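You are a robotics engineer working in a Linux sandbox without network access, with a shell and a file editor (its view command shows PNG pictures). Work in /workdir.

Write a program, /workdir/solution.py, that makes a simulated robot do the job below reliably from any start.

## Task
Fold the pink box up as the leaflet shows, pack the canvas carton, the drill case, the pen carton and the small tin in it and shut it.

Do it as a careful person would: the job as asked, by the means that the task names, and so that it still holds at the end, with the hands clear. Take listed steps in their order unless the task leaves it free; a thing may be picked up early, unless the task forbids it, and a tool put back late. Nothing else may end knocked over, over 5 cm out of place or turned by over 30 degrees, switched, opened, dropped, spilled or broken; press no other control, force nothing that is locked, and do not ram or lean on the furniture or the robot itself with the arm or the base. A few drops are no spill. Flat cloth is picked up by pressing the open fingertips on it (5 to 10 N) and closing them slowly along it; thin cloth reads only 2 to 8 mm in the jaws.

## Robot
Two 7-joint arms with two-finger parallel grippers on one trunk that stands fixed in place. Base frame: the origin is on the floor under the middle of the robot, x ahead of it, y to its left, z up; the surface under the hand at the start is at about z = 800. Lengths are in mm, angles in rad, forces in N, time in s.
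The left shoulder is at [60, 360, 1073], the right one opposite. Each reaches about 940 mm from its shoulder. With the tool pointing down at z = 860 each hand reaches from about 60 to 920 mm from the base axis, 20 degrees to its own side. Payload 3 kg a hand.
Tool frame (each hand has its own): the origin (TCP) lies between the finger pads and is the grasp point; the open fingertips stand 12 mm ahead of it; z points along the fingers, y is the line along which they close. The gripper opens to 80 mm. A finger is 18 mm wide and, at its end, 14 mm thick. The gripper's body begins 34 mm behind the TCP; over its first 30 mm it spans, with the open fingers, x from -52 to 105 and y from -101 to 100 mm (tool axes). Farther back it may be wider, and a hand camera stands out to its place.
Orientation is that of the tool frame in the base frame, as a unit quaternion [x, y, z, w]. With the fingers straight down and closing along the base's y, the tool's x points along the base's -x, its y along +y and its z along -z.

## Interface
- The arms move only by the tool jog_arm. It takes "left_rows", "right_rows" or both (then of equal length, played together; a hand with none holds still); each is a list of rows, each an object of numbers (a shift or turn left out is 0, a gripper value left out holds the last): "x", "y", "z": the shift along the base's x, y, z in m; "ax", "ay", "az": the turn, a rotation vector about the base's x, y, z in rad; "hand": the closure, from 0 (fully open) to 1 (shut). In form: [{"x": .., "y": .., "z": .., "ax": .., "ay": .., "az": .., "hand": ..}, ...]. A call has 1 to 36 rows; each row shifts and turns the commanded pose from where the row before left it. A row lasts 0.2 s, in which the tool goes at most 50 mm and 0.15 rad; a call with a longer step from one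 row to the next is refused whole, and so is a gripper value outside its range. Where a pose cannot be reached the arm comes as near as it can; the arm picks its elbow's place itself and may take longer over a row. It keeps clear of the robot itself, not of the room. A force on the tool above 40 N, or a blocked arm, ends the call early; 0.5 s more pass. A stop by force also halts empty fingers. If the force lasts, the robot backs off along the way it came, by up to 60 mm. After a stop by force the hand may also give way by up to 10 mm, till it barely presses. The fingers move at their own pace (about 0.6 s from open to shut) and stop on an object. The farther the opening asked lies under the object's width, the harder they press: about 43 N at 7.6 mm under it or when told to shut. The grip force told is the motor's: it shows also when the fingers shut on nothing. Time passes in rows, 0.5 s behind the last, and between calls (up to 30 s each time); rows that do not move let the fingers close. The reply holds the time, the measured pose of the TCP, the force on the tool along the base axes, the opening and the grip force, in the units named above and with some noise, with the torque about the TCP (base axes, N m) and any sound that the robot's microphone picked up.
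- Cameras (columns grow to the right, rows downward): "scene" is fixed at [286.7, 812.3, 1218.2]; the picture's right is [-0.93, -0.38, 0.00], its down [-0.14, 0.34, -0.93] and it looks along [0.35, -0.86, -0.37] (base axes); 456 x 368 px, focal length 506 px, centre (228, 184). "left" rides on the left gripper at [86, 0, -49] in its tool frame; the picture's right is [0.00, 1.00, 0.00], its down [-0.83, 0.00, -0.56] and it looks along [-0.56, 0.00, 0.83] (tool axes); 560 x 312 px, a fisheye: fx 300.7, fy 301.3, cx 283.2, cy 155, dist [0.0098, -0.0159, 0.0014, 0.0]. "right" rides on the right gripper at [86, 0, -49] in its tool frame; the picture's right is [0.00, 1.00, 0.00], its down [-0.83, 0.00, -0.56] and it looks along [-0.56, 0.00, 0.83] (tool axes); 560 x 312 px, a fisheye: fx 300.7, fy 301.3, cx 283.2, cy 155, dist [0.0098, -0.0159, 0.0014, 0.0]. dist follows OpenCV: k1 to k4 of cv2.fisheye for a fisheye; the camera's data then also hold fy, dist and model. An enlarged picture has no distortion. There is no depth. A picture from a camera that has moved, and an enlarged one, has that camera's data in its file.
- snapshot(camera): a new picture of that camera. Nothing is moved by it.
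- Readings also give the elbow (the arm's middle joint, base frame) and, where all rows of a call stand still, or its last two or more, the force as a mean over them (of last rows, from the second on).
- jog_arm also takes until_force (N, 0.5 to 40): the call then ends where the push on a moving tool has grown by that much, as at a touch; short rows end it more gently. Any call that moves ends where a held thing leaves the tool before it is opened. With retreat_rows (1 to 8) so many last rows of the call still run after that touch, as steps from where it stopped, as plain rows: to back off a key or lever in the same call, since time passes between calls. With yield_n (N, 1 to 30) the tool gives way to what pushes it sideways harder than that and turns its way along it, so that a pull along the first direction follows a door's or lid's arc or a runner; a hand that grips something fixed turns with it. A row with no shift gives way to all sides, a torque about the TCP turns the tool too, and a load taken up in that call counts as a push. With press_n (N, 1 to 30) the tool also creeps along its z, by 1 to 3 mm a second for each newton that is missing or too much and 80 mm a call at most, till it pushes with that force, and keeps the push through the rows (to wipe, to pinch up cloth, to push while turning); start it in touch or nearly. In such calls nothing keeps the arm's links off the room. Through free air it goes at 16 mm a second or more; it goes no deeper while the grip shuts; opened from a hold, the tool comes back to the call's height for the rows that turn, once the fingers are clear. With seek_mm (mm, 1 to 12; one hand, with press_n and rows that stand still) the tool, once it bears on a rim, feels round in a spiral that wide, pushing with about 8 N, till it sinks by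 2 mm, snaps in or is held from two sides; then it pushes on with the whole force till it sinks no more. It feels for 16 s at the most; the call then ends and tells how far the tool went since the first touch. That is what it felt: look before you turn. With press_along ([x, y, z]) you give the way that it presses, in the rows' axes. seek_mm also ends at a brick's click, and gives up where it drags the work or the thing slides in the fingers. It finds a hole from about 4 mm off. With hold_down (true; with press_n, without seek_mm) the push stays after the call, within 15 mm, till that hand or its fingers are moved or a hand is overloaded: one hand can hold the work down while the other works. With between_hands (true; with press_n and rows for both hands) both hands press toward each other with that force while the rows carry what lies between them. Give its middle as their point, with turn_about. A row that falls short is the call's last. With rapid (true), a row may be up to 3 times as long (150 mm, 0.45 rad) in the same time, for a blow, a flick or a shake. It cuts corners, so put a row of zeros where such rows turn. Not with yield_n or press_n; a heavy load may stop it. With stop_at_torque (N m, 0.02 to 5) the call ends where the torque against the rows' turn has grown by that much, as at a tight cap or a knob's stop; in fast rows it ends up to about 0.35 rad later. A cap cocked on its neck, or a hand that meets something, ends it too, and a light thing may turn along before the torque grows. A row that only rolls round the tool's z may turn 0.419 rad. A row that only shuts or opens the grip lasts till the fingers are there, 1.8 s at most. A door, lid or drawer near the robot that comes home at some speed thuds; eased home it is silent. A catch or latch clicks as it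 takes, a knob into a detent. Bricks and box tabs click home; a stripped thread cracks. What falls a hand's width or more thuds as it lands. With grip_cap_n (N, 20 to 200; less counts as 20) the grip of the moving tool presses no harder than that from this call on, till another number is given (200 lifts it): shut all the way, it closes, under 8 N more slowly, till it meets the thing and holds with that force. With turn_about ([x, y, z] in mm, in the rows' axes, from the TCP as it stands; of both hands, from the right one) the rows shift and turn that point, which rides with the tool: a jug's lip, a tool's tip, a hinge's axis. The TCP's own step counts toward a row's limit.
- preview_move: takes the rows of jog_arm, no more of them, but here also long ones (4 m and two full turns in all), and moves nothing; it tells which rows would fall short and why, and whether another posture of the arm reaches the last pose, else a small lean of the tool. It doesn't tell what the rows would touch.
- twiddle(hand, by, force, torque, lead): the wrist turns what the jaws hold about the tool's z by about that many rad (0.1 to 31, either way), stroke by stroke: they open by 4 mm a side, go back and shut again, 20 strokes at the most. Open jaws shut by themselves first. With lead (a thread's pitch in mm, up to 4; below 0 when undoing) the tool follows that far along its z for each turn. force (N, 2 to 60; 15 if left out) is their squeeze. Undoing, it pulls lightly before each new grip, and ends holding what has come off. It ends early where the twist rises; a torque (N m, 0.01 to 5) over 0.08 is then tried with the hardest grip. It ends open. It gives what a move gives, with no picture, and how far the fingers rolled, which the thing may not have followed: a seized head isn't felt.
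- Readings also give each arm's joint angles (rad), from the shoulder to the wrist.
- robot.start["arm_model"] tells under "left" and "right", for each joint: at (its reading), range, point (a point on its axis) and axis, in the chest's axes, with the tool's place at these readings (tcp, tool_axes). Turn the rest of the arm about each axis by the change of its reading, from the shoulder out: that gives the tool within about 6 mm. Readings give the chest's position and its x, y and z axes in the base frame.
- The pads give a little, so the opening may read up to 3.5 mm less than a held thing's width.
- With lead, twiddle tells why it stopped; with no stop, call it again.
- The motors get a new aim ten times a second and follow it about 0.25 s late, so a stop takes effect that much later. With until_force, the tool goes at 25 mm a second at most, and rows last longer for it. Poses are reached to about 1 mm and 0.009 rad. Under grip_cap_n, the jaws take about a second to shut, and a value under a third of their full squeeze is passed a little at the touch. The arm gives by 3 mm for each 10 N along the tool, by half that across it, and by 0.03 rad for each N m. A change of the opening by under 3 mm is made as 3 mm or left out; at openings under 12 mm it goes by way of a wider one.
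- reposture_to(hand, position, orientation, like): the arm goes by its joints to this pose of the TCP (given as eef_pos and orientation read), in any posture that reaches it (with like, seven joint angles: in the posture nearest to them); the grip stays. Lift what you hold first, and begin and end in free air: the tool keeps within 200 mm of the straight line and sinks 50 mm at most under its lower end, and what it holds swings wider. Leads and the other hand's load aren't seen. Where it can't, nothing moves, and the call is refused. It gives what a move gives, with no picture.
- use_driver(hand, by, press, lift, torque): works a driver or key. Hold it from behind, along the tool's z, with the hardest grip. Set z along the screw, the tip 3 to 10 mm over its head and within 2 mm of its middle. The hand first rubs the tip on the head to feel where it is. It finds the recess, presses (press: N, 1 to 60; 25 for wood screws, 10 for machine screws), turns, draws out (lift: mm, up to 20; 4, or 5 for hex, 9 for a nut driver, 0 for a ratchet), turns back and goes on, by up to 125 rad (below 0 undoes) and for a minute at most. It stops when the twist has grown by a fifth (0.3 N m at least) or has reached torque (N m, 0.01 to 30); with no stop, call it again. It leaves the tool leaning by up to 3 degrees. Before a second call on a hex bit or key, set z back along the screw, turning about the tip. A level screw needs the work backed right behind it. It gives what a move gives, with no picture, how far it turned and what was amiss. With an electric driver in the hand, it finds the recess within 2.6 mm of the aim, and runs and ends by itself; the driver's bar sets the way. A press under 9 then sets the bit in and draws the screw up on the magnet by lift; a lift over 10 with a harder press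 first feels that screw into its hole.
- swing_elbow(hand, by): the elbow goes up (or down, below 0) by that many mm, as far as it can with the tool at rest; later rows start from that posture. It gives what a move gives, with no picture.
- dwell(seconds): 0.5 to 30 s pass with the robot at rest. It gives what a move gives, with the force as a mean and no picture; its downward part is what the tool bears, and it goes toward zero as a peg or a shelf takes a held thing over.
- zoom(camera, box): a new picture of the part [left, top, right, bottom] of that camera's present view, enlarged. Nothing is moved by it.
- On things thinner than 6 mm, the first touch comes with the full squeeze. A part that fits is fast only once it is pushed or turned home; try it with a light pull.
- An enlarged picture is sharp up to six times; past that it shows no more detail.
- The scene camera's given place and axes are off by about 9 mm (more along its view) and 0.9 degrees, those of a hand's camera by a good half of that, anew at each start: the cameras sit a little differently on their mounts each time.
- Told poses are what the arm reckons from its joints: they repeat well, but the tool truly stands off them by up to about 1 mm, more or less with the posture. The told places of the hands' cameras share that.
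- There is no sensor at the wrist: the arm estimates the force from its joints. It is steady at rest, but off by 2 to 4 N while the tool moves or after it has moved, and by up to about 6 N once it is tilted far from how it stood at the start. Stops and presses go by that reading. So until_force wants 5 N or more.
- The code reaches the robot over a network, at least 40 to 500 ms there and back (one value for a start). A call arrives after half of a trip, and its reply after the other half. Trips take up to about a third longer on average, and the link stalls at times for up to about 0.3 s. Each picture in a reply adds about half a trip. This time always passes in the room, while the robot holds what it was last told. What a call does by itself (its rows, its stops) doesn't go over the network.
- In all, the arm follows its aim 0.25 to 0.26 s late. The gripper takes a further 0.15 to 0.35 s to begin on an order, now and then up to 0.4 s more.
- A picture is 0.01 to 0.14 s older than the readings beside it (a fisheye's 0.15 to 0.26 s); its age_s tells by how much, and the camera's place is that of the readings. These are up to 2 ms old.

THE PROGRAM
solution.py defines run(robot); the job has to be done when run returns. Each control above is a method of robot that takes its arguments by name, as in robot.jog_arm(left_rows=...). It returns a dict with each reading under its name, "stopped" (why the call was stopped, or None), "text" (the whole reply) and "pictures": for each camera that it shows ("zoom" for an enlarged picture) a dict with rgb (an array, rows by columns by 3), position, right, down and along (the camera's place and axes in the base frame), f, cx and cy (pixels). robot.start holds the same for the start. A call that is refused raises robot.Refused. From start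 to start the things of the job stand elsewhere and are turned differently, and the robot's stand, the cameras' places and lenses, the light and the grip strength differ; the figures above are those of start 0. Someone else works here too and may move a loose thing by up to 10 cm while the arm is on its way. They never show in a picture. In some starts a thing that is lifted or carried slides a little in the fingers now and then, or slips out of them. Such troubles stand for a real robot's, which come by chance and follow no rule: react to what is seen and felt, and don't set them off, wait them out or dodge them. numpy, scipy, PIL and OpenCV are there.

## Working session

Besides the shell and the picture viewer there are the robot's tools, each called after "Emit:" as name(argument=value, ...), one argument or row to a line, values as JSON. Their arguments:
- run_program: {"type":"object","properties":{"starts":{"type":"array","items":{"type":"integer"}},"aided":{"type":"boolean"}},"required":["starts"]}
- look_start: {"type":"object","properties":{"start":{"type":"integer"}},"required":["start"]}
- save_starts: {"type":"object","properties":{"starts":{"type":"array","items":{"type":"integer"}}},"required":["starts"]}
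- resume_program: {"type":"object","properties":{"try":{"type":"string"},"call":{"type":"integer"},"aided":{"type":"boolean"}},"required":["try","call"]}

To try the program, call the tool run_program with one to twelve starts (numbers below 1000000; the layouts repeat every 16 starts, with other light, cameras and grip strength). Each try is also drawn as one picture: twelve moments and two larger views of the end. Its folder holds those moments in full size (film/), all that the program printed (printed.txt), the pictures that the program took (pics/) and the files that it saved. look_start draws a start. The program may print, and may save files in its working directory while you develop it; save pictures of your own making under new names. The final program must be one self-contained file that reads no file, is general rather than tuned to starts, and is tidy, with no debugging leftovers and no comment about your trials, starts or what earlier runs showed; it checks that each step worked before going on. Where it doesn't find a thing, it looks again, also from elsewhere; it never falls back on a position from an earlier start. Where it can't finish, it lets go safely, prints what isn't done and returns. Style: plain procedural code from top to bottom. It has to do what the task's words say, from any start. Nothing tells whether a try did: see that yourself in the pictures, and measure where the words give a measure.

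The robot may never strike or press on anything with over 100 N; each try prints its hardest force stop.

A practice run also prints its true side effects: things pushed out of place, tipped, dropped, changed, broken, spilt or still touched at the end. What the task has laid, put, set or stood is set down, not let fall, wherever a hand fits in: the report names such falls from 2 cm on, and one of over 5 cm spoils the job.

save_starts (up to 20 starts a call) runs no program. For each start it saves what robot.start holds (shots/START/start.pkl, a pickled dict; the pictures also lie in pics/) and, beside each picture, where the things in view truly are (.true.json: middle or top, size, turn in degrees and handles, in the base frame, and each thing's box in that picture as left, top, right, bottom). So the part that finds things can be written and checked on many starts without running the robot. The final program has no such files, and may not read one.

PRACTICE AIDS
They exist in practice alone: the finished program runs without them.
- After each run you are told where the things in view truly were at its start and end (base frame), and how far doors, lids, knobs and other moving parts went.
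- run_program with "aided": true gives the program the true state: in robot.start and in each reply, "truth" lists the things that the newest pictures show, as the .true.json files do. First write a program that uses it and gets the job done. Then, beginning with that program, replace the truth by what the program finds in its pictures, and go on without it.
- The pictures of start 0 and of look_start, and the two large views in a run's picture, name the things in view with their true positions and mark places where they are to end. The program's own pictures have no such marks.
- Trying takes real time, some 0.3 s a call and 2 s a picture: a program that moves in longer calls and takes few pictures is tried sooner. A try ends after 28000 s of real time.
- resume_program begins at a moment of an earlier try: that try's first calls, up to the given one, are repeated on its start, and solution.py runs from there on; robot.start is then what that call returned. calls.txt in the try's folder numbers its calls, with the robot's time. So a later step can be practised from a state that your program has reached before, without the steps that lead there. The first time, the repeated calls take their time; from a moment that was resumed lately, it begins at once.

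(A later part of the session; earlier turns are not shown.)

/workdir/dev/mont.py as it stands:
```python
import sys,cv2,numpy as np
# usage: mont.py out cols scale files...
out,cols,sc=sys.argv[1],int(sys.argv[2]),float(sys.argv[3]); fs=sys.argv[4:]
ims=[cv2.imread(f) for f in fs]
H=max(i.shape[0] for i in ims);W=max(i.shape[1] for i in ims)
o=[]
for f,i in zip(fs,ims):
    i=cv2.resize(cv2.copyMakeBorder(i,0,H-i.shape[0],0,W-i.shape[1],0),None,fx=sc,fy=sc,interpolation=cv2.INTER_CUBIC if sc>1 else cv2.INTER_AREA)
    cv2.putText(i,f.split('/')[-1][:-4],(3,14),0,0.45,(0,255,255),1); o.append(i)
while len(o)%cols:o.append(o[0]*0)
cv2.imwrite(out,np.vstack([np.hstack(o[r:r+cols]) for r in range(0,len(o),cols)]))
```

```bash
cd /workdir; cat solution.py; echo ------; cat dev/lib0.py; echo ------; cat dev/lib.py
```

```text
import sys; sys.path.insert(0,'/workdir/dev')
from pinch import *
def run(robot):
    init(robot); zoomat(np.array([638,-267,800.]),60); box()
    g.r=robot.jog_arm(right_rows=[{'hand':hv(40)}],grip_cap_n=200)
    R=g.B@Rx(-45)@Rz(-90)@DOWN; p=W(-20,90.5,53.7)-R[:,2]*12.3
    q,Q,hh=tipat(flappt(0,0,64,28),25); back=g.B@np.array([0,-1.,0])
    call(right=[(q+back*35+110*U,Q,hh),(q+back*35,Q),(q+back*5,Q)],step=35,turn=.15)
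    call(left=[(p+80*U,R,hv(60)),(p+4*U,R)],step=35,turn=.15); call(left=[(p-7*U,R)],step=5)
    call(right=[tipat(flappt(b,b,66,28),p_) for b,p_ in ((0,25),(10,28),(20,33),(30,40))],step=15); log(lang(30,30))
    call(right=[tipat(flappt(33,33,66,0),42),cornerat(38,38,42)],step=10); log(lang(38,38))
    call(right=[cornerat(b,b,p_) for b,p_ in ((50,38),(62,33),(75,28),(90,22))],step=20); log(lang(90,90))
    call(right=[cornerat(90,105,15),pusher(90,120,145,12,40,0),pusher(90,132,145,10,40,0)],step=20); log(lang(90,132))
    rel('left',g.B@(0,70,20))
    call(right=[pusher(90,a,140,5,40,0) for a in (145,155,166)],step=15); log(lang(90,166))
    call(right=[pusher(90,a,140,5,40,0) for a in (155,140)],step=15); rel('right',(0,-30,30)); log(lang(90,147)); box()
    p,R,hh=cradle(33)
    call(right=[(p+100*U,g.B@Rz(45)@DOWN,hh),(p+g.B@(0,-10,25),R),(p,R)],step=25,turn=.15); log(lang(90,147))
    call(right=[cradle(27),cradle(22)],step=5); log(lang(90,158))
    call(left=[tucker(flappt(90,158,64,28)+[0,25,20]),tucker(flappt(90,158,64,28)+[0,5,3])],step=25)
    call(left=[tucker(flappt(90,158,t,28)) for t in (70,85)],step=4); log(lang(90,158))
    call(left=[tucker(flappt(90,158,t,28)) for t in (95,106)],step=4); log(lang(90,158))
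    call(left=[tucker(np.array([0,70,z])) for z in (80,71,71)],right=[cradle(f) for f in (18.5,15,11.5)],step=40); log(lang(90,168))
    call(left=[tucker(np.array([0,100,75])),tucker(np.array([0,160,130]))],step=25); log(lang(90,168))
    call(right=[cradle(6),cradle(0)],step=5,turn=.04); log(lang(90,180),snd())
    call(right=[cradle(-4)],step=5,turn=.04); log(lang(90,180),snd())
    rel('right',(0,-10,90),step=10); log(lang(90,180)); 
    robot.dwell(seconds=10); log(lang(90,180)); snap('right'); snap('scene')
------
import numpy as np, pickle
from scipy.spatial.transform import Rotation as Rot
DOWN=np.diag([-1.,1,-1])
def Rz(a): return Rot.from_rotvec([0,0,np.radians(a)]).as_matrix()
def Ry(a): return Rot.from_rotvec([0,np.radians(a),0]).as_matrix()
def Rx(a): return Rot.from_rotvec([np.radians(a),0,0]).as_matrix()
def pose(r,h): return np.array(r[h+'_eef_pos'],float), Rot.from_quat(r[h+'_orientation']).as_matrix()
def rows(p0,R0,p1,R1,step=30,turn=0.12,hand=None):
    rv=Rot.from_matrix(R1@R0.T).as_rotvec(); d=np.array(p1)-p0
    n=int(max(1,np.ceil(np.linalg.norm(d)/step),np.ceil(np.linalg.norm(rv)/turn)))
    out=[]
    for i in range(n):
        r=dict(zip(['x','y','z','ax','ay','az'],map(float,list(d/n/1000)+list(rv/n))))
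        if hand is not None: r['hand']=hand
        out.append(r)
    return out
def proj(pic,P):
    d=np.atleast_2d(P)-pic['position']
    x,y,z=d@pic['right'],d@pic['down'],d@pic['along']
    if pic.get('model')=='fisheye':
        r=np.hypot(x,y);t=np.arctan2(r,z);k=pic['dist']
        td=t*(1+k[0]*t**2+k[1]*t**4+k[2]*t**6+k[3]*t**8); s=td/np.maximum(r,1e-9)
        return np.c_[pic['cx']+pic['f']*x*s,pic['cy']+pic['fy']*y*s]
    return np.c_[pic['cx']+pic['f']*x/z,pic['cy']+pic['f']*y/z]
------
import numpy as np, pickle, time, cv2
from lib0 import *
np.set_printoptions(precision=1,suppress=True,linewidth=200)
class G: pass
g=G()
def init(robot):
    g.robot=robot; g.r=robot.start; g.T={}; g.n=0; g.sc=None
    g.cmd={h:pose(g.r,h) for h in ('left','right')}
    if 'pictures' in g.r and 'scene' in g.r['pictures']: g.sc=g.r['pictures']['scene']
    else: g.sc=snap('scene')
    upd(g.r)
def upd(r):
    for t in r.get('truth',[]) or []: g.T[t['name'].replace('pink box ','')]=t
def snap(c):
    r=g.robot.snapshot(camera=c); upd(r); return r['pictures'][c]
def zoomat(P,w,cam='scene'):
    u,v=proj(g.sc,P)[0]
    u=min(max(u,w),456-w); v=min(max(v,w*.8),368-w*.8)
    r=g.robot.zoom(camera='scene',box=[int(u-w),int(v-w*0.8),int(u+w),int(v+w*0.8)]); upd(r); return r
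def angles(r=None):
    ts=(r['truth'] if r else g.T.values())
    return ' '.join('%s=%.0f'%(''.join(w[0] for w in t['name'].replace('pink box ','').replace('back wall','B W').replace('lid flap','F L A P').split()),t['now']) for t in ts if 'now' in t)
def box():
    t=g.T['pink box']; g.c=np.array([t['centre'][0],t['centre'][1],800.]); g.B=Rz(t['yaw']-180); return g.c,g.B
def W(x,y,z): return g.c+g.B@np.array([x,y,z],float)
def L(p): return g.B.T@(np.array(p)-g.c)
def call(step=30,turn=0.12,note='',**k):
    """left=/right= lists of (p,R[,hand]) absolute waypoints"""
    ways={h:k.pop(h) for h in ('left','right') if h in k}
    R={}
    for h,w in ways.items():
        p0,R0=g.cmd[h]; R[h]=[]
        for q in w:
            R[h]+=rows(p0,R0,q[0],q[1],step,turn,q[2] if len(q)>2 else None); p0,R0=np.array(q[0],float),q[1]
        g.cmd[h]=(p0,R0)
    n=max(len(v) for v in R.values())
    for h in R: R[h]+=[{}]*(n-len(R[h]))
    for i in range(0,n,36):
        g.r=g.robot.jog_arm(**{h+'_rows':v[i:i+36] for h,v in R.items()},**k); upd(g.r)
        if g.r['stopped']: break
    s=note
    for h in ways:
        p,Rm=pose(g.r,h); e=p-g.cmd[h][0]; ea=np.degrees(Rot.from_matrix(Rm@g.cmd[h][1].T).magnitude())
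        s+=f" {h[0]} {L(p) if hasattr(g,'c') else p} err {e} {ea:.1f} F {np.array(g.r[h+'_wrist_force'])} w {g.r[h+'_gripper_width']}"
    if g.r['stopped'] or 'short' in g.r['text']:
        for h in g.cmd: g.cmd[h]=pose(g.r,h)
    extra=[l for l in g.r['text'].split('\n') if not l.startswith(('time_s','left_','right_','chest','left joints','right joints'))]
    log(s,*[e[:110] for e in extra])
    return g.r
def rel(h,d,**k):
    p,R=g.cmd[h]; return call(**{h:[(p+np.array(d,float),R)]},**k)
def grip(h,v):
    g.r=g.robot.jog_arm(**{h+'_rows':[{'hand':v}]})
def log(*a):
    with open('log.txt','a') as f: print(*a,file=f)
```

```bash
cd /workdir; cat dev/pinch.py; cat dev/last.sh; ls runs
```

```text
from lib import *
FL={'left side':((91.5,0),(1,0),53.25),'right side':((-91.5,0),(-1,0),53.25),'left lid wing':((86.7,-237),(1,0),44),'right lid wing':((-86.7,-237),(-1,0),44),'lid flap':((0,-303),(0,-1),44)}
def look(name,w=55):
    H,n,Lf=FL[name]
    r=zoomat(W(H[0]+n[0]*20,H[1]+n[1]*20,20),w)
    if not any(t['name'].endswith(name) for t in r['truth']): r=zoomat(W(H[0]+n[0]*20,H[1]+n[1]*20,20),20)
    return g.T[name]['now'] if any(t['name'].endswith(name) for t in r['truth']) else None
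def frame(name):
    H,n,Lf=FL[name]; return W(H[0],H[1],0),g.B@np.array([n[0],n[1],0.]),Lf
def PA(H,n,a,phi,w,dz):
    """outer corner of finger A at a inside the hinge, dz over the card, hand rolled by phi"""
    Z=np.array([0,0,1.]);t=np.radians(phi)
    m=n*np.cos(t)+Z*np.sin(t); z=n*np.sin(t)-Z*np.cos(t)
    y=-m if (n[0]-n[1])>0 else m
    R=np.c_[np.cross(y,z),y,z]
    return (H-n*a+Z*(3+dz)+m*(w/2+12.9)-z*12.3,R,float(np.clip(1-w/80,0,1)))
U=np.array([0,0,1.])
def state():
    c0,B0=g.c.copy(),g.B.copy(); zoomat(W(0,0,0),30); box()
    return (g.c-c0)[:2], round(np.degrees(np.arctan2((g.B@B0.T)[1,0],(g.B@B0.T)[0,0])),1)
def yaw(): return np.degrees(np.arctan2(g.B[1,0],g.B[0,0]))
def hv(w): return float(np.clip(1-w/80,0,1))
def twist(P,Q,d,dyaw,press=10,step=15,flip=0):
    P=np.array(P,float);Q=np.array(Q,float); m=(P+Q)/2; w=min(80,np.linalg.norm(Q-P)-13)
    a=(np.degrees(np.arctan2(*(Q-P)[::-1]))-90+yaw()+dyaw/2+90)%180-90-dyaw/2+flip
    R=Rz(a)@DOWN; p=W(m[0],m[1],15.3)
    call(right=[(p+40*U,R,hv(w)),(p+3*U,R)],note='#',step=45,turn=.15); call(right=[(p-press*U,R)],step=6,note='#')
    q=p-press*U+np.array([d[0],d[1],0.])
    call(right=[(q,Rz(dyaw)@R)],step=step,turn=.08)
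    call(right=[(q+(press+30)*U,Rz(dyaw)@R)],step=15,note='#')
    s=state(); log('@',P,Q,d,dyaw,press,step,'->',*s,'junction err',(W(m[0],m[1],0)-q)[:2])
def place(c,yw,Pb=(-85,-113.5),tol=(5,2),press=10,via=None):
    """drag the flat blank to centre c / yaw yw by the junction"""
    for it in range(9):
        dy=(yw-yaw()+180)%360-180; d=np.array(c)-g.c[:2]
        if np.linalg.norm(d)<tol[0] and abs(dy)<tol[1]: return
        tgt=np.array([c[0],c[1],0])+Rz(yw)@np.array([Pb[0],Pb[1],0.])
        if via is not None and abs(dy)>35: tgt[:2]=via
        d=(tgt-W(Pb[0],Pb[1],0))[:2]*1.15; d*=min(1,80/np.linalg.norm(d))
        twist((Pb[0],Pb[1]+46.5),(Pb[0],Pb[1]-46.5),d,np.clip(dy*1.2,-25,25),press)
def HP(H,n,th,r,off=0,sgn=1):
    t=np.radians(th); u=n*np.cos(t)+U*np.sin(t); v=-n*np.sin(t)+U*np.cos(t)
    return H+r*u+off*v, np.c_[np.cross(sgn*v,-u),sgn*v,-u]
def clampfold(h,Hb,nb,Lf,thh=30,d=15,top=128,name=None):
    H=W(Hb[0],Hb[1],1.5); n=g.B@np.array([nb[0],nb[1],0.])
    sgn=1 if HP(H,n,90,0)[1][:,0]@np.array([-1,0.3,0])>0 else -1
    _,R=HP(H,n,thh,0,0,sgn); u=-R[:,2]; v=sgn*R[:,1]; t=np.radians(thh)
    w0=d*np.tan(t)+3/np.cos(t)
    p=H+Lf*n-1.5*U+v*w0/2-u*(d-12.3)
    call(**{h:[(p+40*n+90*U,R,hv(50)),(p+35*n+10*U,R),(p,R)]},step=35,turn=.15)
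    grip(h,hv(w0+2))
    r=Lf-d+12.3
    call(**{h:[(HP(H,n,thh,r,0,sgn)[0],R)]},step=10); grip(h,1); log('@ clamp',look(name),g.r[h+'_gripper_width'],g.T['pink box']['centre'])
    call(**{h:[HP(H,n,a,r,0,sgn) for a in np.linspace(thh,top,14)[1:]]},turn=.15); log('@ top',look(name),g.T['pink box']['centre'],g.T['pink box']['tilt'])
    call(**{h:[HP(H,n,a,r,0,sgn) for a in np.linspace(top,75,8)[1:]]},turn=.15)
    grip(h,hv(30)); p,R=g.cmd[h]
    call(**{h:[(p-R[:,2]*40,R),(p+90*U,HP(H,n,90,r,0,sgn)[1])]}); log('@ rest',look(name),*state())
SIDE={'left':1,'right':-1}
def RB(): return g.B@Rz(-90)   # hand frame that is natural in pose F
def tiltR(s,deg):  # lean the hand outward on side s
    return g.B@Ry(s*deg)@Rz(-90)@DOWN
def wallpose(h,Y,th,rho=46):
    s=SIDE[h]; t=np.radians(th); return W(s*(91.5+rho*np.cos(t)),Y,1.5+rho*np.sin(t)),tiltR(s,90-th)
def hold(h,Y,th=66,rho=46):
    p,R=wallpose(h,Y,th,rho)
    call(**{h:[(p-R[:,2]*40+50*U,R,hv(50)),(p-R[:,2]*40,R),(p,R)]},step=35,turn=.15,note='#'); grip(h,1); log('hold',h,g.r[h+'_gripper_width'])
def raise_(h,Y,th0=66,th=88,rho=46):
    call(**{h:[wallpose(h,Y,a,rho) for a in np.linspace(th0,th,4)[1:]]})
def unhold(h):
    grip(h,hv(40)); p,R=g.cmd[h]; call(**{h:[(p-R[:,2]*40,R),(p-R[:,2]*40+50*U,R)]},note='#')
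def ear(h,e,z=42,Xh=106,top=178):
    s=SIDE[h]; R=tiltR(s,10)
    def P(a,off=14,r=42):
        t=np.radians(a); return W(s*(Xh-r*np.sin(t)+off*np.cos(t)),e*(83.3+r*np.cos(t)+off*np.sin(t)),z)
    call(**{h:[(P(0,32)+80*U,R,1),(P(0,32),R)]},step=35,turn=.15,note='#')
    call(**{h:[(P(a),R) for a in np.linspace(0,top,13)]})
    nm=f"{h} {'front' if e>0 else 'back'} ear"; zoomat(W(s*80,e*83,30),40); log('@ top',nm,g.T[nm]['now'],angles())
    call(**{h:[(P(a),R) for a in np.linspace(top,60,5)]+[(P(60)+80*U,R)]},note='#')
    zoomat(W(s*80,e*83,30),40); log('@ rest',nm,g.T[nm]['now'],angles(),*state())

def FP(Y,Z,tilt,w,corner,X=35):
    """far finger's corner (0 inner, 1 outer) at box (X,Y,Z); tips point toward the back by tilt"""
    R=g.B@Rx(-tilt)@Rz(180)@DOWN
    return W(X,Y,Z)-R[:,1]*(w/2+12.9*corner)-R[:,2]*12.3,R,hv(w)
def fang():
    zoomat(W(0,90,30),60); return ' '.join(f"{k}={g.T[k]['now']:.0f}" for k in ('front wall','wall top','inner wall','left side','right side','left front ear','right front ear') if k in g.T)
def inner(th,r):
    b=np.radians((th-90)/2); t=np.radians(th)
    return 86.5-6.6*np.sin(b)+r*np.cos(t)+1.5*np.sin(t),54.7+6.6*np.cos(b)+r*np.sin(t)-1.5*np.cos(t)
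def AB(A,d,w,pitch,nrm=None):
    """left hand: tip centre of finger A at box point A, finger B in direction d; nrm: touch a plane with this normal"""
    y=np.array(d,float); y/=np.linalg.norm(y); z=Rx(-pitch)@np.array([0,0,-1.]); z-=y*(z@y); z/=np.linalg.norm(z)
    R=np.c_[np.cross(y,z),y,z]; A=np.array(A,float)
    if nrm is not None: A=A+nrm*(8.6*abs(R[:,0]@nrm)+6.45*abs(y@nrm))
    return W(*(A+y*(w/2+6.45)-z*12.3)),g.B@R,hv(w)
def chain(f,b,r):
    """point on the outer face, r from the top hinge; front wall at f, fold b"""
    e=lambda a:np.array([0,np.cos(np.radians(a)),np.sin(np.radians(a))])
    b1=min(b*0.85,90) if b<110 else 90
    P=np.array([0,86.5,1.5])+53.2*e(f)+6.6*e(f+b1)+(r-6.6)*e(f+b); n=e(f+b-90)
    return P+1.5*n,n
def over(f,b,r,XA,XB,zB,pitch,dY=-20):
    P,n=chain(f,b,r); P[0]=XA
    d=np.array([XB-XA,dY,min(0,zB-(P+8*n)[2])]); w=min(80,np.linalg.norm(d)-6.45)
    return AB(P,d,w,pitch,n)

def snd(): return [l for l in g.r['text'].split('\n') if 'sound' in l or 'click' in l]
def slide(h,c,yw,n=12):
    """move the held tray to centre c, yaw yw"""
    p,R=pose(g.r,h); pb=L(p); Rb=g.B.T@R; y0=yaw(); c0=g.c.copy(); c1=np.array([c[0],c[1],800.])
    way=[]
    for t in np.linspace(0,1,n+1):
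        B=Rz(y0+(yw-y0)*t); way.append((c0+(c1-c0)*t+B@pb,B@Rb))
    call(**{h:way},step=25,turn=.1); g.c=c1; g.B=Rz(yw); log('@ slid',*state(),g.T['pink box']['centre'],yaw())
def grab(h,s,Y=0,flip=0,z=42):
    R=g.B@Rz(90+flip)@DOWN; p=W(s*91.5,Y,z)
    call(**{h:[(p+70*U,R,hv(36)),(p,R)]},step=35,turn=.15,note='#'); grip(h,1)
def overfold(h,Hb,nb,name,a0=-56,press=8):
    H=W(Hb[0],Hb[1],0); n=g.B@np.array([nb[0],nb[1],0.])
    def P(x,z,phi=None,w=None,dz=0):
        if phi is None: phi=np.degrees(np.arctan2(z-3,x-a0)); w=np.hypot(z-3,x-a0)-12.9
        t=np.radians(phi); m=n*np.cos(t)+U*np.sin(t); zz=n*np.sin(t)-U*np.cos(t)
        y=m if np.cross(n,-U)@np.array([-1,-.5,0])>0 else -m
        return H+n*x+U*(z+dz)-m*w/2-zz*12.3,np.c_[np.cross(y,zz),y,zz],hv(w)
    call(**{h:[P(35,18,dz=70),P(35,18,dz=3)]},step=35,turn=.15,note='#'); call(**{h:[P(35,18,dz=-press)]},step=5); log('@ set',look(name))
    call(**{h:[P(x,z,dz=-press) for x,z in ((28,18),(20,21),(12,23.5),(4,25),(-3,25),(-9,24),(-15,21.6))]},step=2.5,turn=.04); log('@ 130',look(name),*state())
    w=np.hypot(18.6,a0+15)-12.9
    call(**{h:[P(-19,18,14,w,-press)[:2],P(-22,13,5,w,-press)[:2],P(-24.5,6,0,w,-press-4)[:2]]},step=4,turn=.06); log('@ flat',look(name),*state())
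    call(**{h:[P(-23,14,0,w)[:2],P(-14,30,0,w)[:2],P(0,42,0,w)[:2],P(8,60,0,w)[:2]]},step=8,note='#'); rel(h,(0,0,50),note='#'); log('@ rest',look(name),*state())
SLOT={'drill case':((5,25.5),0,52,90),'canvas carton':((-48.5,-10),21.5,45,90),'pen carton':((58,-10),21.5,26,90),'small tin':((9.5,-59),0,45,0)}
def pack(h,name,c,yw):
    (X,Y),off,wd,ty=SLOT[name]; sh=np.array([60,360 if h=='left' else -360])
    az=np.degrees(np.arctan2(c[1]-sh[1],c[0]-sh[0])); a=(yw-az+90)%180-90+az if ty else az
    if h=='left': ty=-ty
    R1=g.B@Rz(ty)@DOWN; p1=W(X,Y-off,25.3); R0=Rz(a)@DOWN
    p0=np.array([c[0],c[1],822.3])+R0@R1.T@(g.B@np.array([0,-off,0.]))
    p,R=g.cmd[h]
    call(**{h:[(np.r_[p[:2],max(p[2],920)],R),(p0+100*U,R0,hv(wd+22)),(p0,R0)]},step=35,turn=.15,note='#'); f0=g.robot.dwell(seconds=.5)[h+'_wrist_force']
    g.r=g.robot.jog_arm(**{h+'_rows':[{'hand':1}]},grip_cap_n=20)
    call(**{h:[(p0+90*U,R0)]},step=20); f1=g.robot.dwell(seconds=.5)[h+'_wrist_force']; log('@ weight',name,np.array(f1)-f0,g.r[h+'_gripper_force'])
    call(**{h:[(p1+87*U,R1),(p1+25*U,R1)]},step=30,turn=.15,note='#'); call(**{h:[(p1-1*U,R1)]},step=6,until_force=8)
    grip(h,hv(wd+6)); rel(h,(0,0,90),note='#'); snap(h)
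    if name in g.T: log('@ placed',name,L(g.T[name]['centre']),g.T[name]['yaw'],g.T[name]['tilt'])
def e_(a): return np.array([0,-np.cos(np.radians(a)),np.sin(np.radians(a))])
def lidpt(b,a,r): return np.array([0,-86.5,1.5])+53.3*e_(b)+r*e_(a)
def lang():
    zoomat(W(0,-60,90),70); r=zoomat(W(0,-86,40),25); t=g.T['pink box']
    return ' '.join(f"{k}={g.T[k]['now']:.0f}" for k in ('back wall','lid','lid flap','left lid wing','right lid wing') if k in g.T)+f" box {L(t['centre'])} tilt {t['tilt']}"
def pusher(b,a,r,p,w=50):
    R=Rx(p)@Rz(90)@DOWN; P=lidpt(b,a,r)+1.5*e_(a-90)
    if r>163: P=P+R[:,2]*18
    return W(*(P+R[:,0]*8.6-R[:,2]*12.3)),g.B@R,hv(w)
def lang(b=60,a=90):
    F={}
    for P,w in ((W(*lidpt(b,a,60)),62),(W(*lidpt(b,a,150)),25),(W(*(lidpt(b,a,0)*.5+[0,-43,0])),12)):
        for t in zoomat(P,w)['truth']: F[t['name'].replace('pink box ','')]=t
        if all(k in F for k in ('back wall','lid','lid flap','pink box')): break
    t=g.T['pink box']
    return ' '.join(f"{k}={F[k]['now']:.0f}" for k in ('back wall','lid','lid flap','left lid wing','right lid wing') if k in F)+f" box {L(t['centre'])} tilt {t['tilt']}"
def pusher(b,a,r,p,w=20,X=-40):
    R=Rx(p)@Rz(90)@DOWN; P=lidpt(b,a,r)+1.5*e_(a-90)+[X,0,0]
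    if r>163: P=P+R[:,2]*16+R[:,0]*1.5
    return W(*(P+R[:,0]*8.6-R[:,2]*12.3)),g.B@R,hv(w)
SLOT={'drill case':((30,24),0,52,22),'canvas carton':((-7,-10),24,45,0),'pen carton':((-43,-5),0,26,-22),'small tin':((33,-57),0,45,22)}
def pickup(h,c,yw,wd,off=0,tin=False):
    sh=np.array([60,360 if h=='left' else -360])
    az=np.degrees(np.arctan2(c[1]-sh[1],c[0]-sh[0])); a=az if tin else (yw-az+90)%180-90+az
    R0=Rz(a)@DOWN; p0=np.array([c[0],c[1],822.3])+R0[:,0]*off
    p,R=g.cmd[h]
    call(**{h:[(np.r_[p[:2],max(p[2],920)],R),(p0+100*U,R0,hv(wd+22)),(p0,R0)]},step=35,turn=.15,note='#')
    g.r=g.robot.jog_arm(**{h+'_rows':[{'hand':1}]},grip_cap_n=20)
    call(**{h:[(p0+90*U,R0)]},step=20)
def putdown(h,p1,R1,wd):
    call(**{h:[(p1+87*U,R1),(p1+25*U,R1)]},step=30,turn=.15,note='#'); call(**{h:[(p1-1*U,R1)]},step=6,until_force=8)
    grip(h,hv(wd+5))
def pack(name,c,yw):
    (X,Y),off,wd,push=SLOT[name]; h='right'
    pickup(h,c,yw,wd,off,name=='small tin')
    R1=g.B@Rz(90)@DOWN; putdown(h,W(X,Y-off,25.3),R1,wd)
    if push:
        s=np.sign(push); face=X-s*wd/2
        call(right=[(W(X,Y,44),R1)],note='#'); call(right=[(W(face-s*21,Y,44),R1,1)],note='#'); grip(h,1)
        call(right=[(W(face-s*21,Y,26),R1),(W(face+push-s*14,Y,26),R1),(W(face+push-s*18,Y,30),R1)],step=8)
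    rel(h,(0,0,90),note='#'); snap(h); st=state()
    if name in g.T: log('@ placed',name,L(g.T[name]['centre']),g.T[name]['yaw'],g.T[name]['tilt'],*st)
def flappt(b,a,th,r): return lidpt(b,a,163.2)+r*e_(a+th)+1.5*e_(a+th-90)
def tipat(P,p,w=40,X=0):
    R=Rx(p)@Rz(90)@DOWN
    return W(*(P+[X,0,0]+R[:,0]*8.6-R[:,2]*12.3)),g.B@R,hv(w)
def cornerat(b,a,p,s=12):
    return tipat(lidpt(b,a,163.2)+1.5*e_(a-90)+(Rx(p)@np.array([0,-1.5,-s])),p)
def cradle(phi,dz=0,w=70):
    R=Rx(phi+9)@DOWN; A=np.array([0,-89.3,55.5+dz])+R[:,2]*10
    return W(*(A+R[:,1]*w/2-R[:,2]*12.3)),g.B@R,hv(w)
def tucker(P,w=40):
    R=Rx(-45)@Rz(-90)@DOWN
    return W(*(P-R[:,2]*12.3+R[:,0]*8.6)),g.B@R,hv(w)
#!/bin/bash
# last.sh [cols scale glob]: print log of newest run, montage of its pictures
d=$(ls -d /workdir/runs/* | tail -1); echo $d; cat $d/log.txt 2>/dev/null | cut -c1-${W:-200}; grep -A12 Traceback $d/printed.txt
[ -n "$1" ] && python3 /workdir/dev/mont.py /workdir/v/a.png $1 $2 $d/pics/${3:-*zoom.png}
002_start9
003_start9
004_start13
005_start13
006_start13
007_start13
008_start13
009_start13
010_start13
011_start13
012_start13
013_start13
014_start13
015_start13
016_start13
017_start13
018_start13
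019_start13
020_start13
021_start13
022_start13
023_start13
024_start13
025_start13
026_start13
027_start13
028_start13
029_start13
030_start13
031_start13
032_start13
033_start13
```

```bash
cd /workdir; for r in 020 021 023 024 026 032; do echo "=== $r"; cat runs/${r}_start13/solution.py; done
```

```text
=== 020
import sys; sys.path.insert(0,'/workdir/dev')
from pinch import *
XE=523
def run(robot):
    init(robot); box()
    call(left=[(np.array([400,450,1100.]),DOWN)],step=45)
    place((XE+5,-270),90,via=(XE+85,-450))
    rel('right',(0,0,60))
    clampfold('right',(-91.5,68),(-1,0),53.25,name='right side',d=13,top=130)
    clampfold('right',(91.5,68),(1,0),53.25,name='left side',d=13,top=130)
=== 021
import sys; sys.path.insert(0,'/workdir/dev')
from pinch import *
XE=523
def run(robot):
    init(robot); zoomat(np.array([530,-270,800.]),60); box()
    call(right=[(W(-130,100,150),DOWN)],step=45)
    hold('left',-10); ear('right',1)
    hold('right',0); unhold('left'); ear('left',1); ear('left',-1)
    hold('left',10); unhold('right'); ear('right',-1)
    hold('right',0,th=85); unhold('left')
    zoomat(W(0,0,0),70)
=== 023
import sys; sys.path.insert(0,'/workdir/dev')
from pinch import *
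def run(robot):
    init(robot); zoomat(np.array([530,-270,800.]),60); box()
    F=Rz(180)
    wp=lambda th,rho=40:(lambda p,R:(p,R@F))(*wallpose('right',-45,th,rho))
    p,R=g.cmd['right']; call(right=[(p+20*U,Rz(90)@DOWN,hv(50)),(p+20*U,Rz(179)@DOWN)],turn=.15)
    p,R=wp(62); call(right=[(p-R[:,2]*45+50*U,R),(p-R[:,2]*45,R),(p,R)],step=35,turn=.15); grip('right',1)
    raise_('left',10,70); unhold('left')
    call(right=[wp(a) for a in (70,80,90)]); rel('right',(0,0,-7))
    log(fang()); box()
    d0=(58,-20,-52)
    call(left=[AB((70,200,150),d0,80,20),AB((57,222,20),d0,80,25),AB((57,215,-25),d0,80,25),AB((57,196,-25),d0,80,25)],step=35,turn=.15); log(fang())
    arc=lambda a,r=100:(57,86.5+r*np.cos(np.radians(a)),1.5+r*np.sin(np.radians(a)))
    call(left=[AB(arc(a,r),d0,80,25) for a,r in ((5,101),(20,98),(35,95),(50,92),(65,90))],step=15); log(fang())
    P,n=chain(88,5,36); P[0]=57
    call(left=[AB(P,d0,80,10,n)],step=15); log(fang())
    call(left=[over(90,15,36,34,93,37,10)],step=10); log(fang())
    for f,b,r,pt in ((90,45,40,5),(90,70,44,0),(88,82,40,0),(88,92,38,0),(89,110,38,0),(89,130,38,-5),(89,150,38,-8)):
        call(left=[over(f,b,r,34,93,33,pt)],step=10); log(b,fang())
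    P,n=chain(89,155,38); way=[]
    for k,a in enumerate((-20,0,25,50,70,90)):
        P[0]=34+k*3; way.append(AB(P,(np.cos(np.radians(a)),np.sin(np.radians(a)),0),80,0,n))
    call(left=way,turn=.15); log(fang())
    for w in (50,30,16): call(left=[AB((49,min(78.4,88-w,P[1]+(50-w)*.4)-6.45,20),(0,1,0),w,0)]); log(fang())
    call(left=[AB((49,78.4-6.45,20),(0,1,0),9.6,0)]); log(fang()); grip('left',1); log(fang(),g.r['left_gripper_width'],[l for l in g.r['text'].split('\n') if 'sound' in l or 'click' in l])
    grip('left',hv(50)); log(fang()); rel('left',(0,0,100)); unhold('right'); log(fang())
=== 024
import sys; sys.path.insert(0,'/workdir/dev')
from pinch import *
def snd(): return [l for l in g.r['text'].split('\n') if 'sound' in l or 'click' in l]
def run(robot):
    init(robot); zoomat(np.array([530,-270,800.]),60); box(); log(fang())
    D=lambda t:(0,np.cos(np.radians(t)),np.sin(np.radians(t)))
    th=9
    call(left=[AB((49,54-6.45,18),D(th),45,0)]); log(fang())
    call(left=[AB((49,62-6.45,14),D(th),24,0)]); log(fang()); snap('left')
    call(left=[AB((49,78.4-6.45,15),D(th),3.5,0)]); log(fang(),snd()); grip('left',1); log(fang(),g.r['left_gripper_width'],snd()); snap('left')
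    for t in (4,0,-5,0):
        call(left=[AB((49,78.4-6.45,15),D(t),9.6-40*np.sin(np.radians(max(t,0))),0)[:2]]); log(t,fang(),snd())
    snap('left')
    grip('left',hv(50)); log(fang()); snap('left')
=== 026
import sys; sys.path.insert(0,'/workdir/dev')
from pinch import *
def run(robot):
    init(robot); zoomat(np.array([530,-270,800.]),60); box(); log(fang())
    grip('left',hv(16))
    for z in (11,8,5,2,-1):
        call(left=[AB((49,75.2-6.45,z),(0,1,0),16,0)],step=5); log(z,fang(),snd(),g.T['pink box']['tilt'],g.r['right_wrist_force'])
    grip('left',hv(40)); rel('left',(0,0,70)); log(fang()); snap('left')
    call(left=[(np.array([480,150,1000.]),DOWN)],step=40,turn=.15)
    slide('right',(723,-270),-90); unhold('right'); snap('scene')
=== 032
import sys; sys.path.insert(0,'/workdir/dev')
from pinch import *
def run(robot):
    init(robot); zoomat(np.array([720,-270,800.]),60); box(); xe=523
    park=(np.array([400,450,1050.]),DOWN)
    call(left=[park],step=45)
    clampfold('right',(86.7,-260),(1,0),44,d=13,top=124,name='left lid wing')
    clampfold('right',(-86.7,-260),(-1,0),44,d=13,top=124,name='right lid wing')
    grab('right',-1); slide('right',(xe+102,-270),-25); unhold('right')
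    clampfold('right',(0,-303),(0,-1),44,d=13,top=124,name='lid flap')
    grab('right',-1); slide('right',(xe+108,-270),0); unhold('right'); snap('scene')
    overfold('right',(86.7,-237),(1,0),'left lid wing')
    overfold('right',(-86.7,-237),(-1,0),'right lid wing'); snap('scene')
    pack('drill case',(639,-19),-80)
    pack('small tin',(653,150),0)
    pack('pen carton',(564,200),103)
    call(right=[(np.array([500,-450,1000.]),DOWN)],step=45,turn=.15)
    pickup('left',(636,262),89,45); putdown('left',np.array([xe+100,-50,822.3]),DOWN,45); grip('left',0); rel('left',(0,0,100)); call(left=[park],step=45,turn=.15)
    pack('canvas carton',(xe+100,-50),0); snap('scene')
```

```bash
cd /workdir; sed -i "s|init(robot); zoomat(np.array(\[638,-267,800.\]),60); box()|init(robot); g.T['pink box']={'centre':[638,-267,800.],'yaw':179,'tilt':0}; snap('right'); box(); log(g.c,yaw())|" solution.py; head -5 solution.py
```

```text
import sys; sys.path.insert(0,'/workdir/dev')
from pinch import *
def run(robot):
    init(robot); g.T['pink box']={'centre':[638,-267,800.],'yaw':179,'tilt':0}; snap('right'); box(); log(g.c,yaw())
    g.r=robot.jog_arm(right_rows=[{'hand':hv(40)}],grip_cap_n=200)
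```

Emit:
resume_program(
  try="032_start13",
  call=308,
  aided=true,
)

```text
start 13: the program ran to its end; ended at 546 s after 74 calls; force stops 0; side effects: none; picture: runs/034_start13/film.png
truly, at the start (base frame, mm): pink box middle [660.0, -290.0, 801.0], turned -174.0 degrees; canvas carton middle [636.0, 262.0, 810.0], turned 89.0 degrees; pink box inside top [660.0, -291.0, 803.0], turned -174.0 degrees; drill case middle [639.0, -19.0, 810.0], turned -80.0 degrees; pen carton middle [564.0, 200.0, 809.0], turned 103.0 degrees; small tin middle [653.0, 150.0, 809.0], turned 172.0 degrees; pink box right side middle [542.0, -302.0, 801.0], turned to 0.0 degrees (shut 90.0, open 0.0); pink box front wall middle [648.0, -177.0, 801.0], turned to -0.0 degrees (shut 90.0, open 0.0); pink box back wall middle [672.0, -402.0, 801.0], turned to -0.0 degrees (shut 90.0, open 0.0); pink box right front ear middle [531.0, -190.0, 801.0], turned to -0.0 degrees (shut 90.0, open 0.0); pink box right back ear middle [554.0, -414.0, 801.0], turned to 0.0 degrees (shut 90.0, open 0.0); pink box wall top middle [645.0, -147.0, 801.0], turned to -0.0 degrees (shut 90.0, open 0.0); pink box left side middle [777.0, -277.0, 801.0], turned to 0.0 degrees (shut 90.0, open 0.0); pink box inner wall middle [642.0, -118.0, 801.0], turned to -0.0 degrees (shut 90.0, open 0.0); pink box left front ear middle [765.0, -165.0, 801.0], turned to -0.0 degrees (shut 90.0, open 0.0); pink box left back ear middle [789.0, -389.0, 801.0], turned to 0.0 degrees (shut 90.0, open 0.0)
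truly, at the end (base frame, mm): 
truly, parts that move: pink box right side turns from 90 (shut) to 0 (open) degrees: 0 at the start, 0 to 0 on the way, 0 at the end; pink box front wall turns from 90 (shut) to 0 (open) degrees: -0 at the start, -0 to -0 on the way, -0 at the end; pink box back wall turns from 90 (shut) to 0 (open) degrees: -0 at the start, -0 to -0 on the way, -0 at the end; pink box right front ear turns from 90 (shut) to 0 (open) degrees: -0 at the start, -0 to -0 on the way, -0 at the end; pink box right back ear turns from 90 (shut) to 0 (open) degrees: 0 at the start, 0 to 0 on the way, 0 at the end; pink box wall top turns from 90 (shut) to 0 (open) degrees: -0 at the start, -0 to -0 on the way, -0 at the end; pink box left side turns from 90 (shut) to 0 (open) degrees: 0 at the start, 0 to 0 on the way, 0 at the end; pink box inner wall turns from 90 (shut) to 0 (open) degrees: -0 at the start, -0 to -0 on the way, -0 at the end
```

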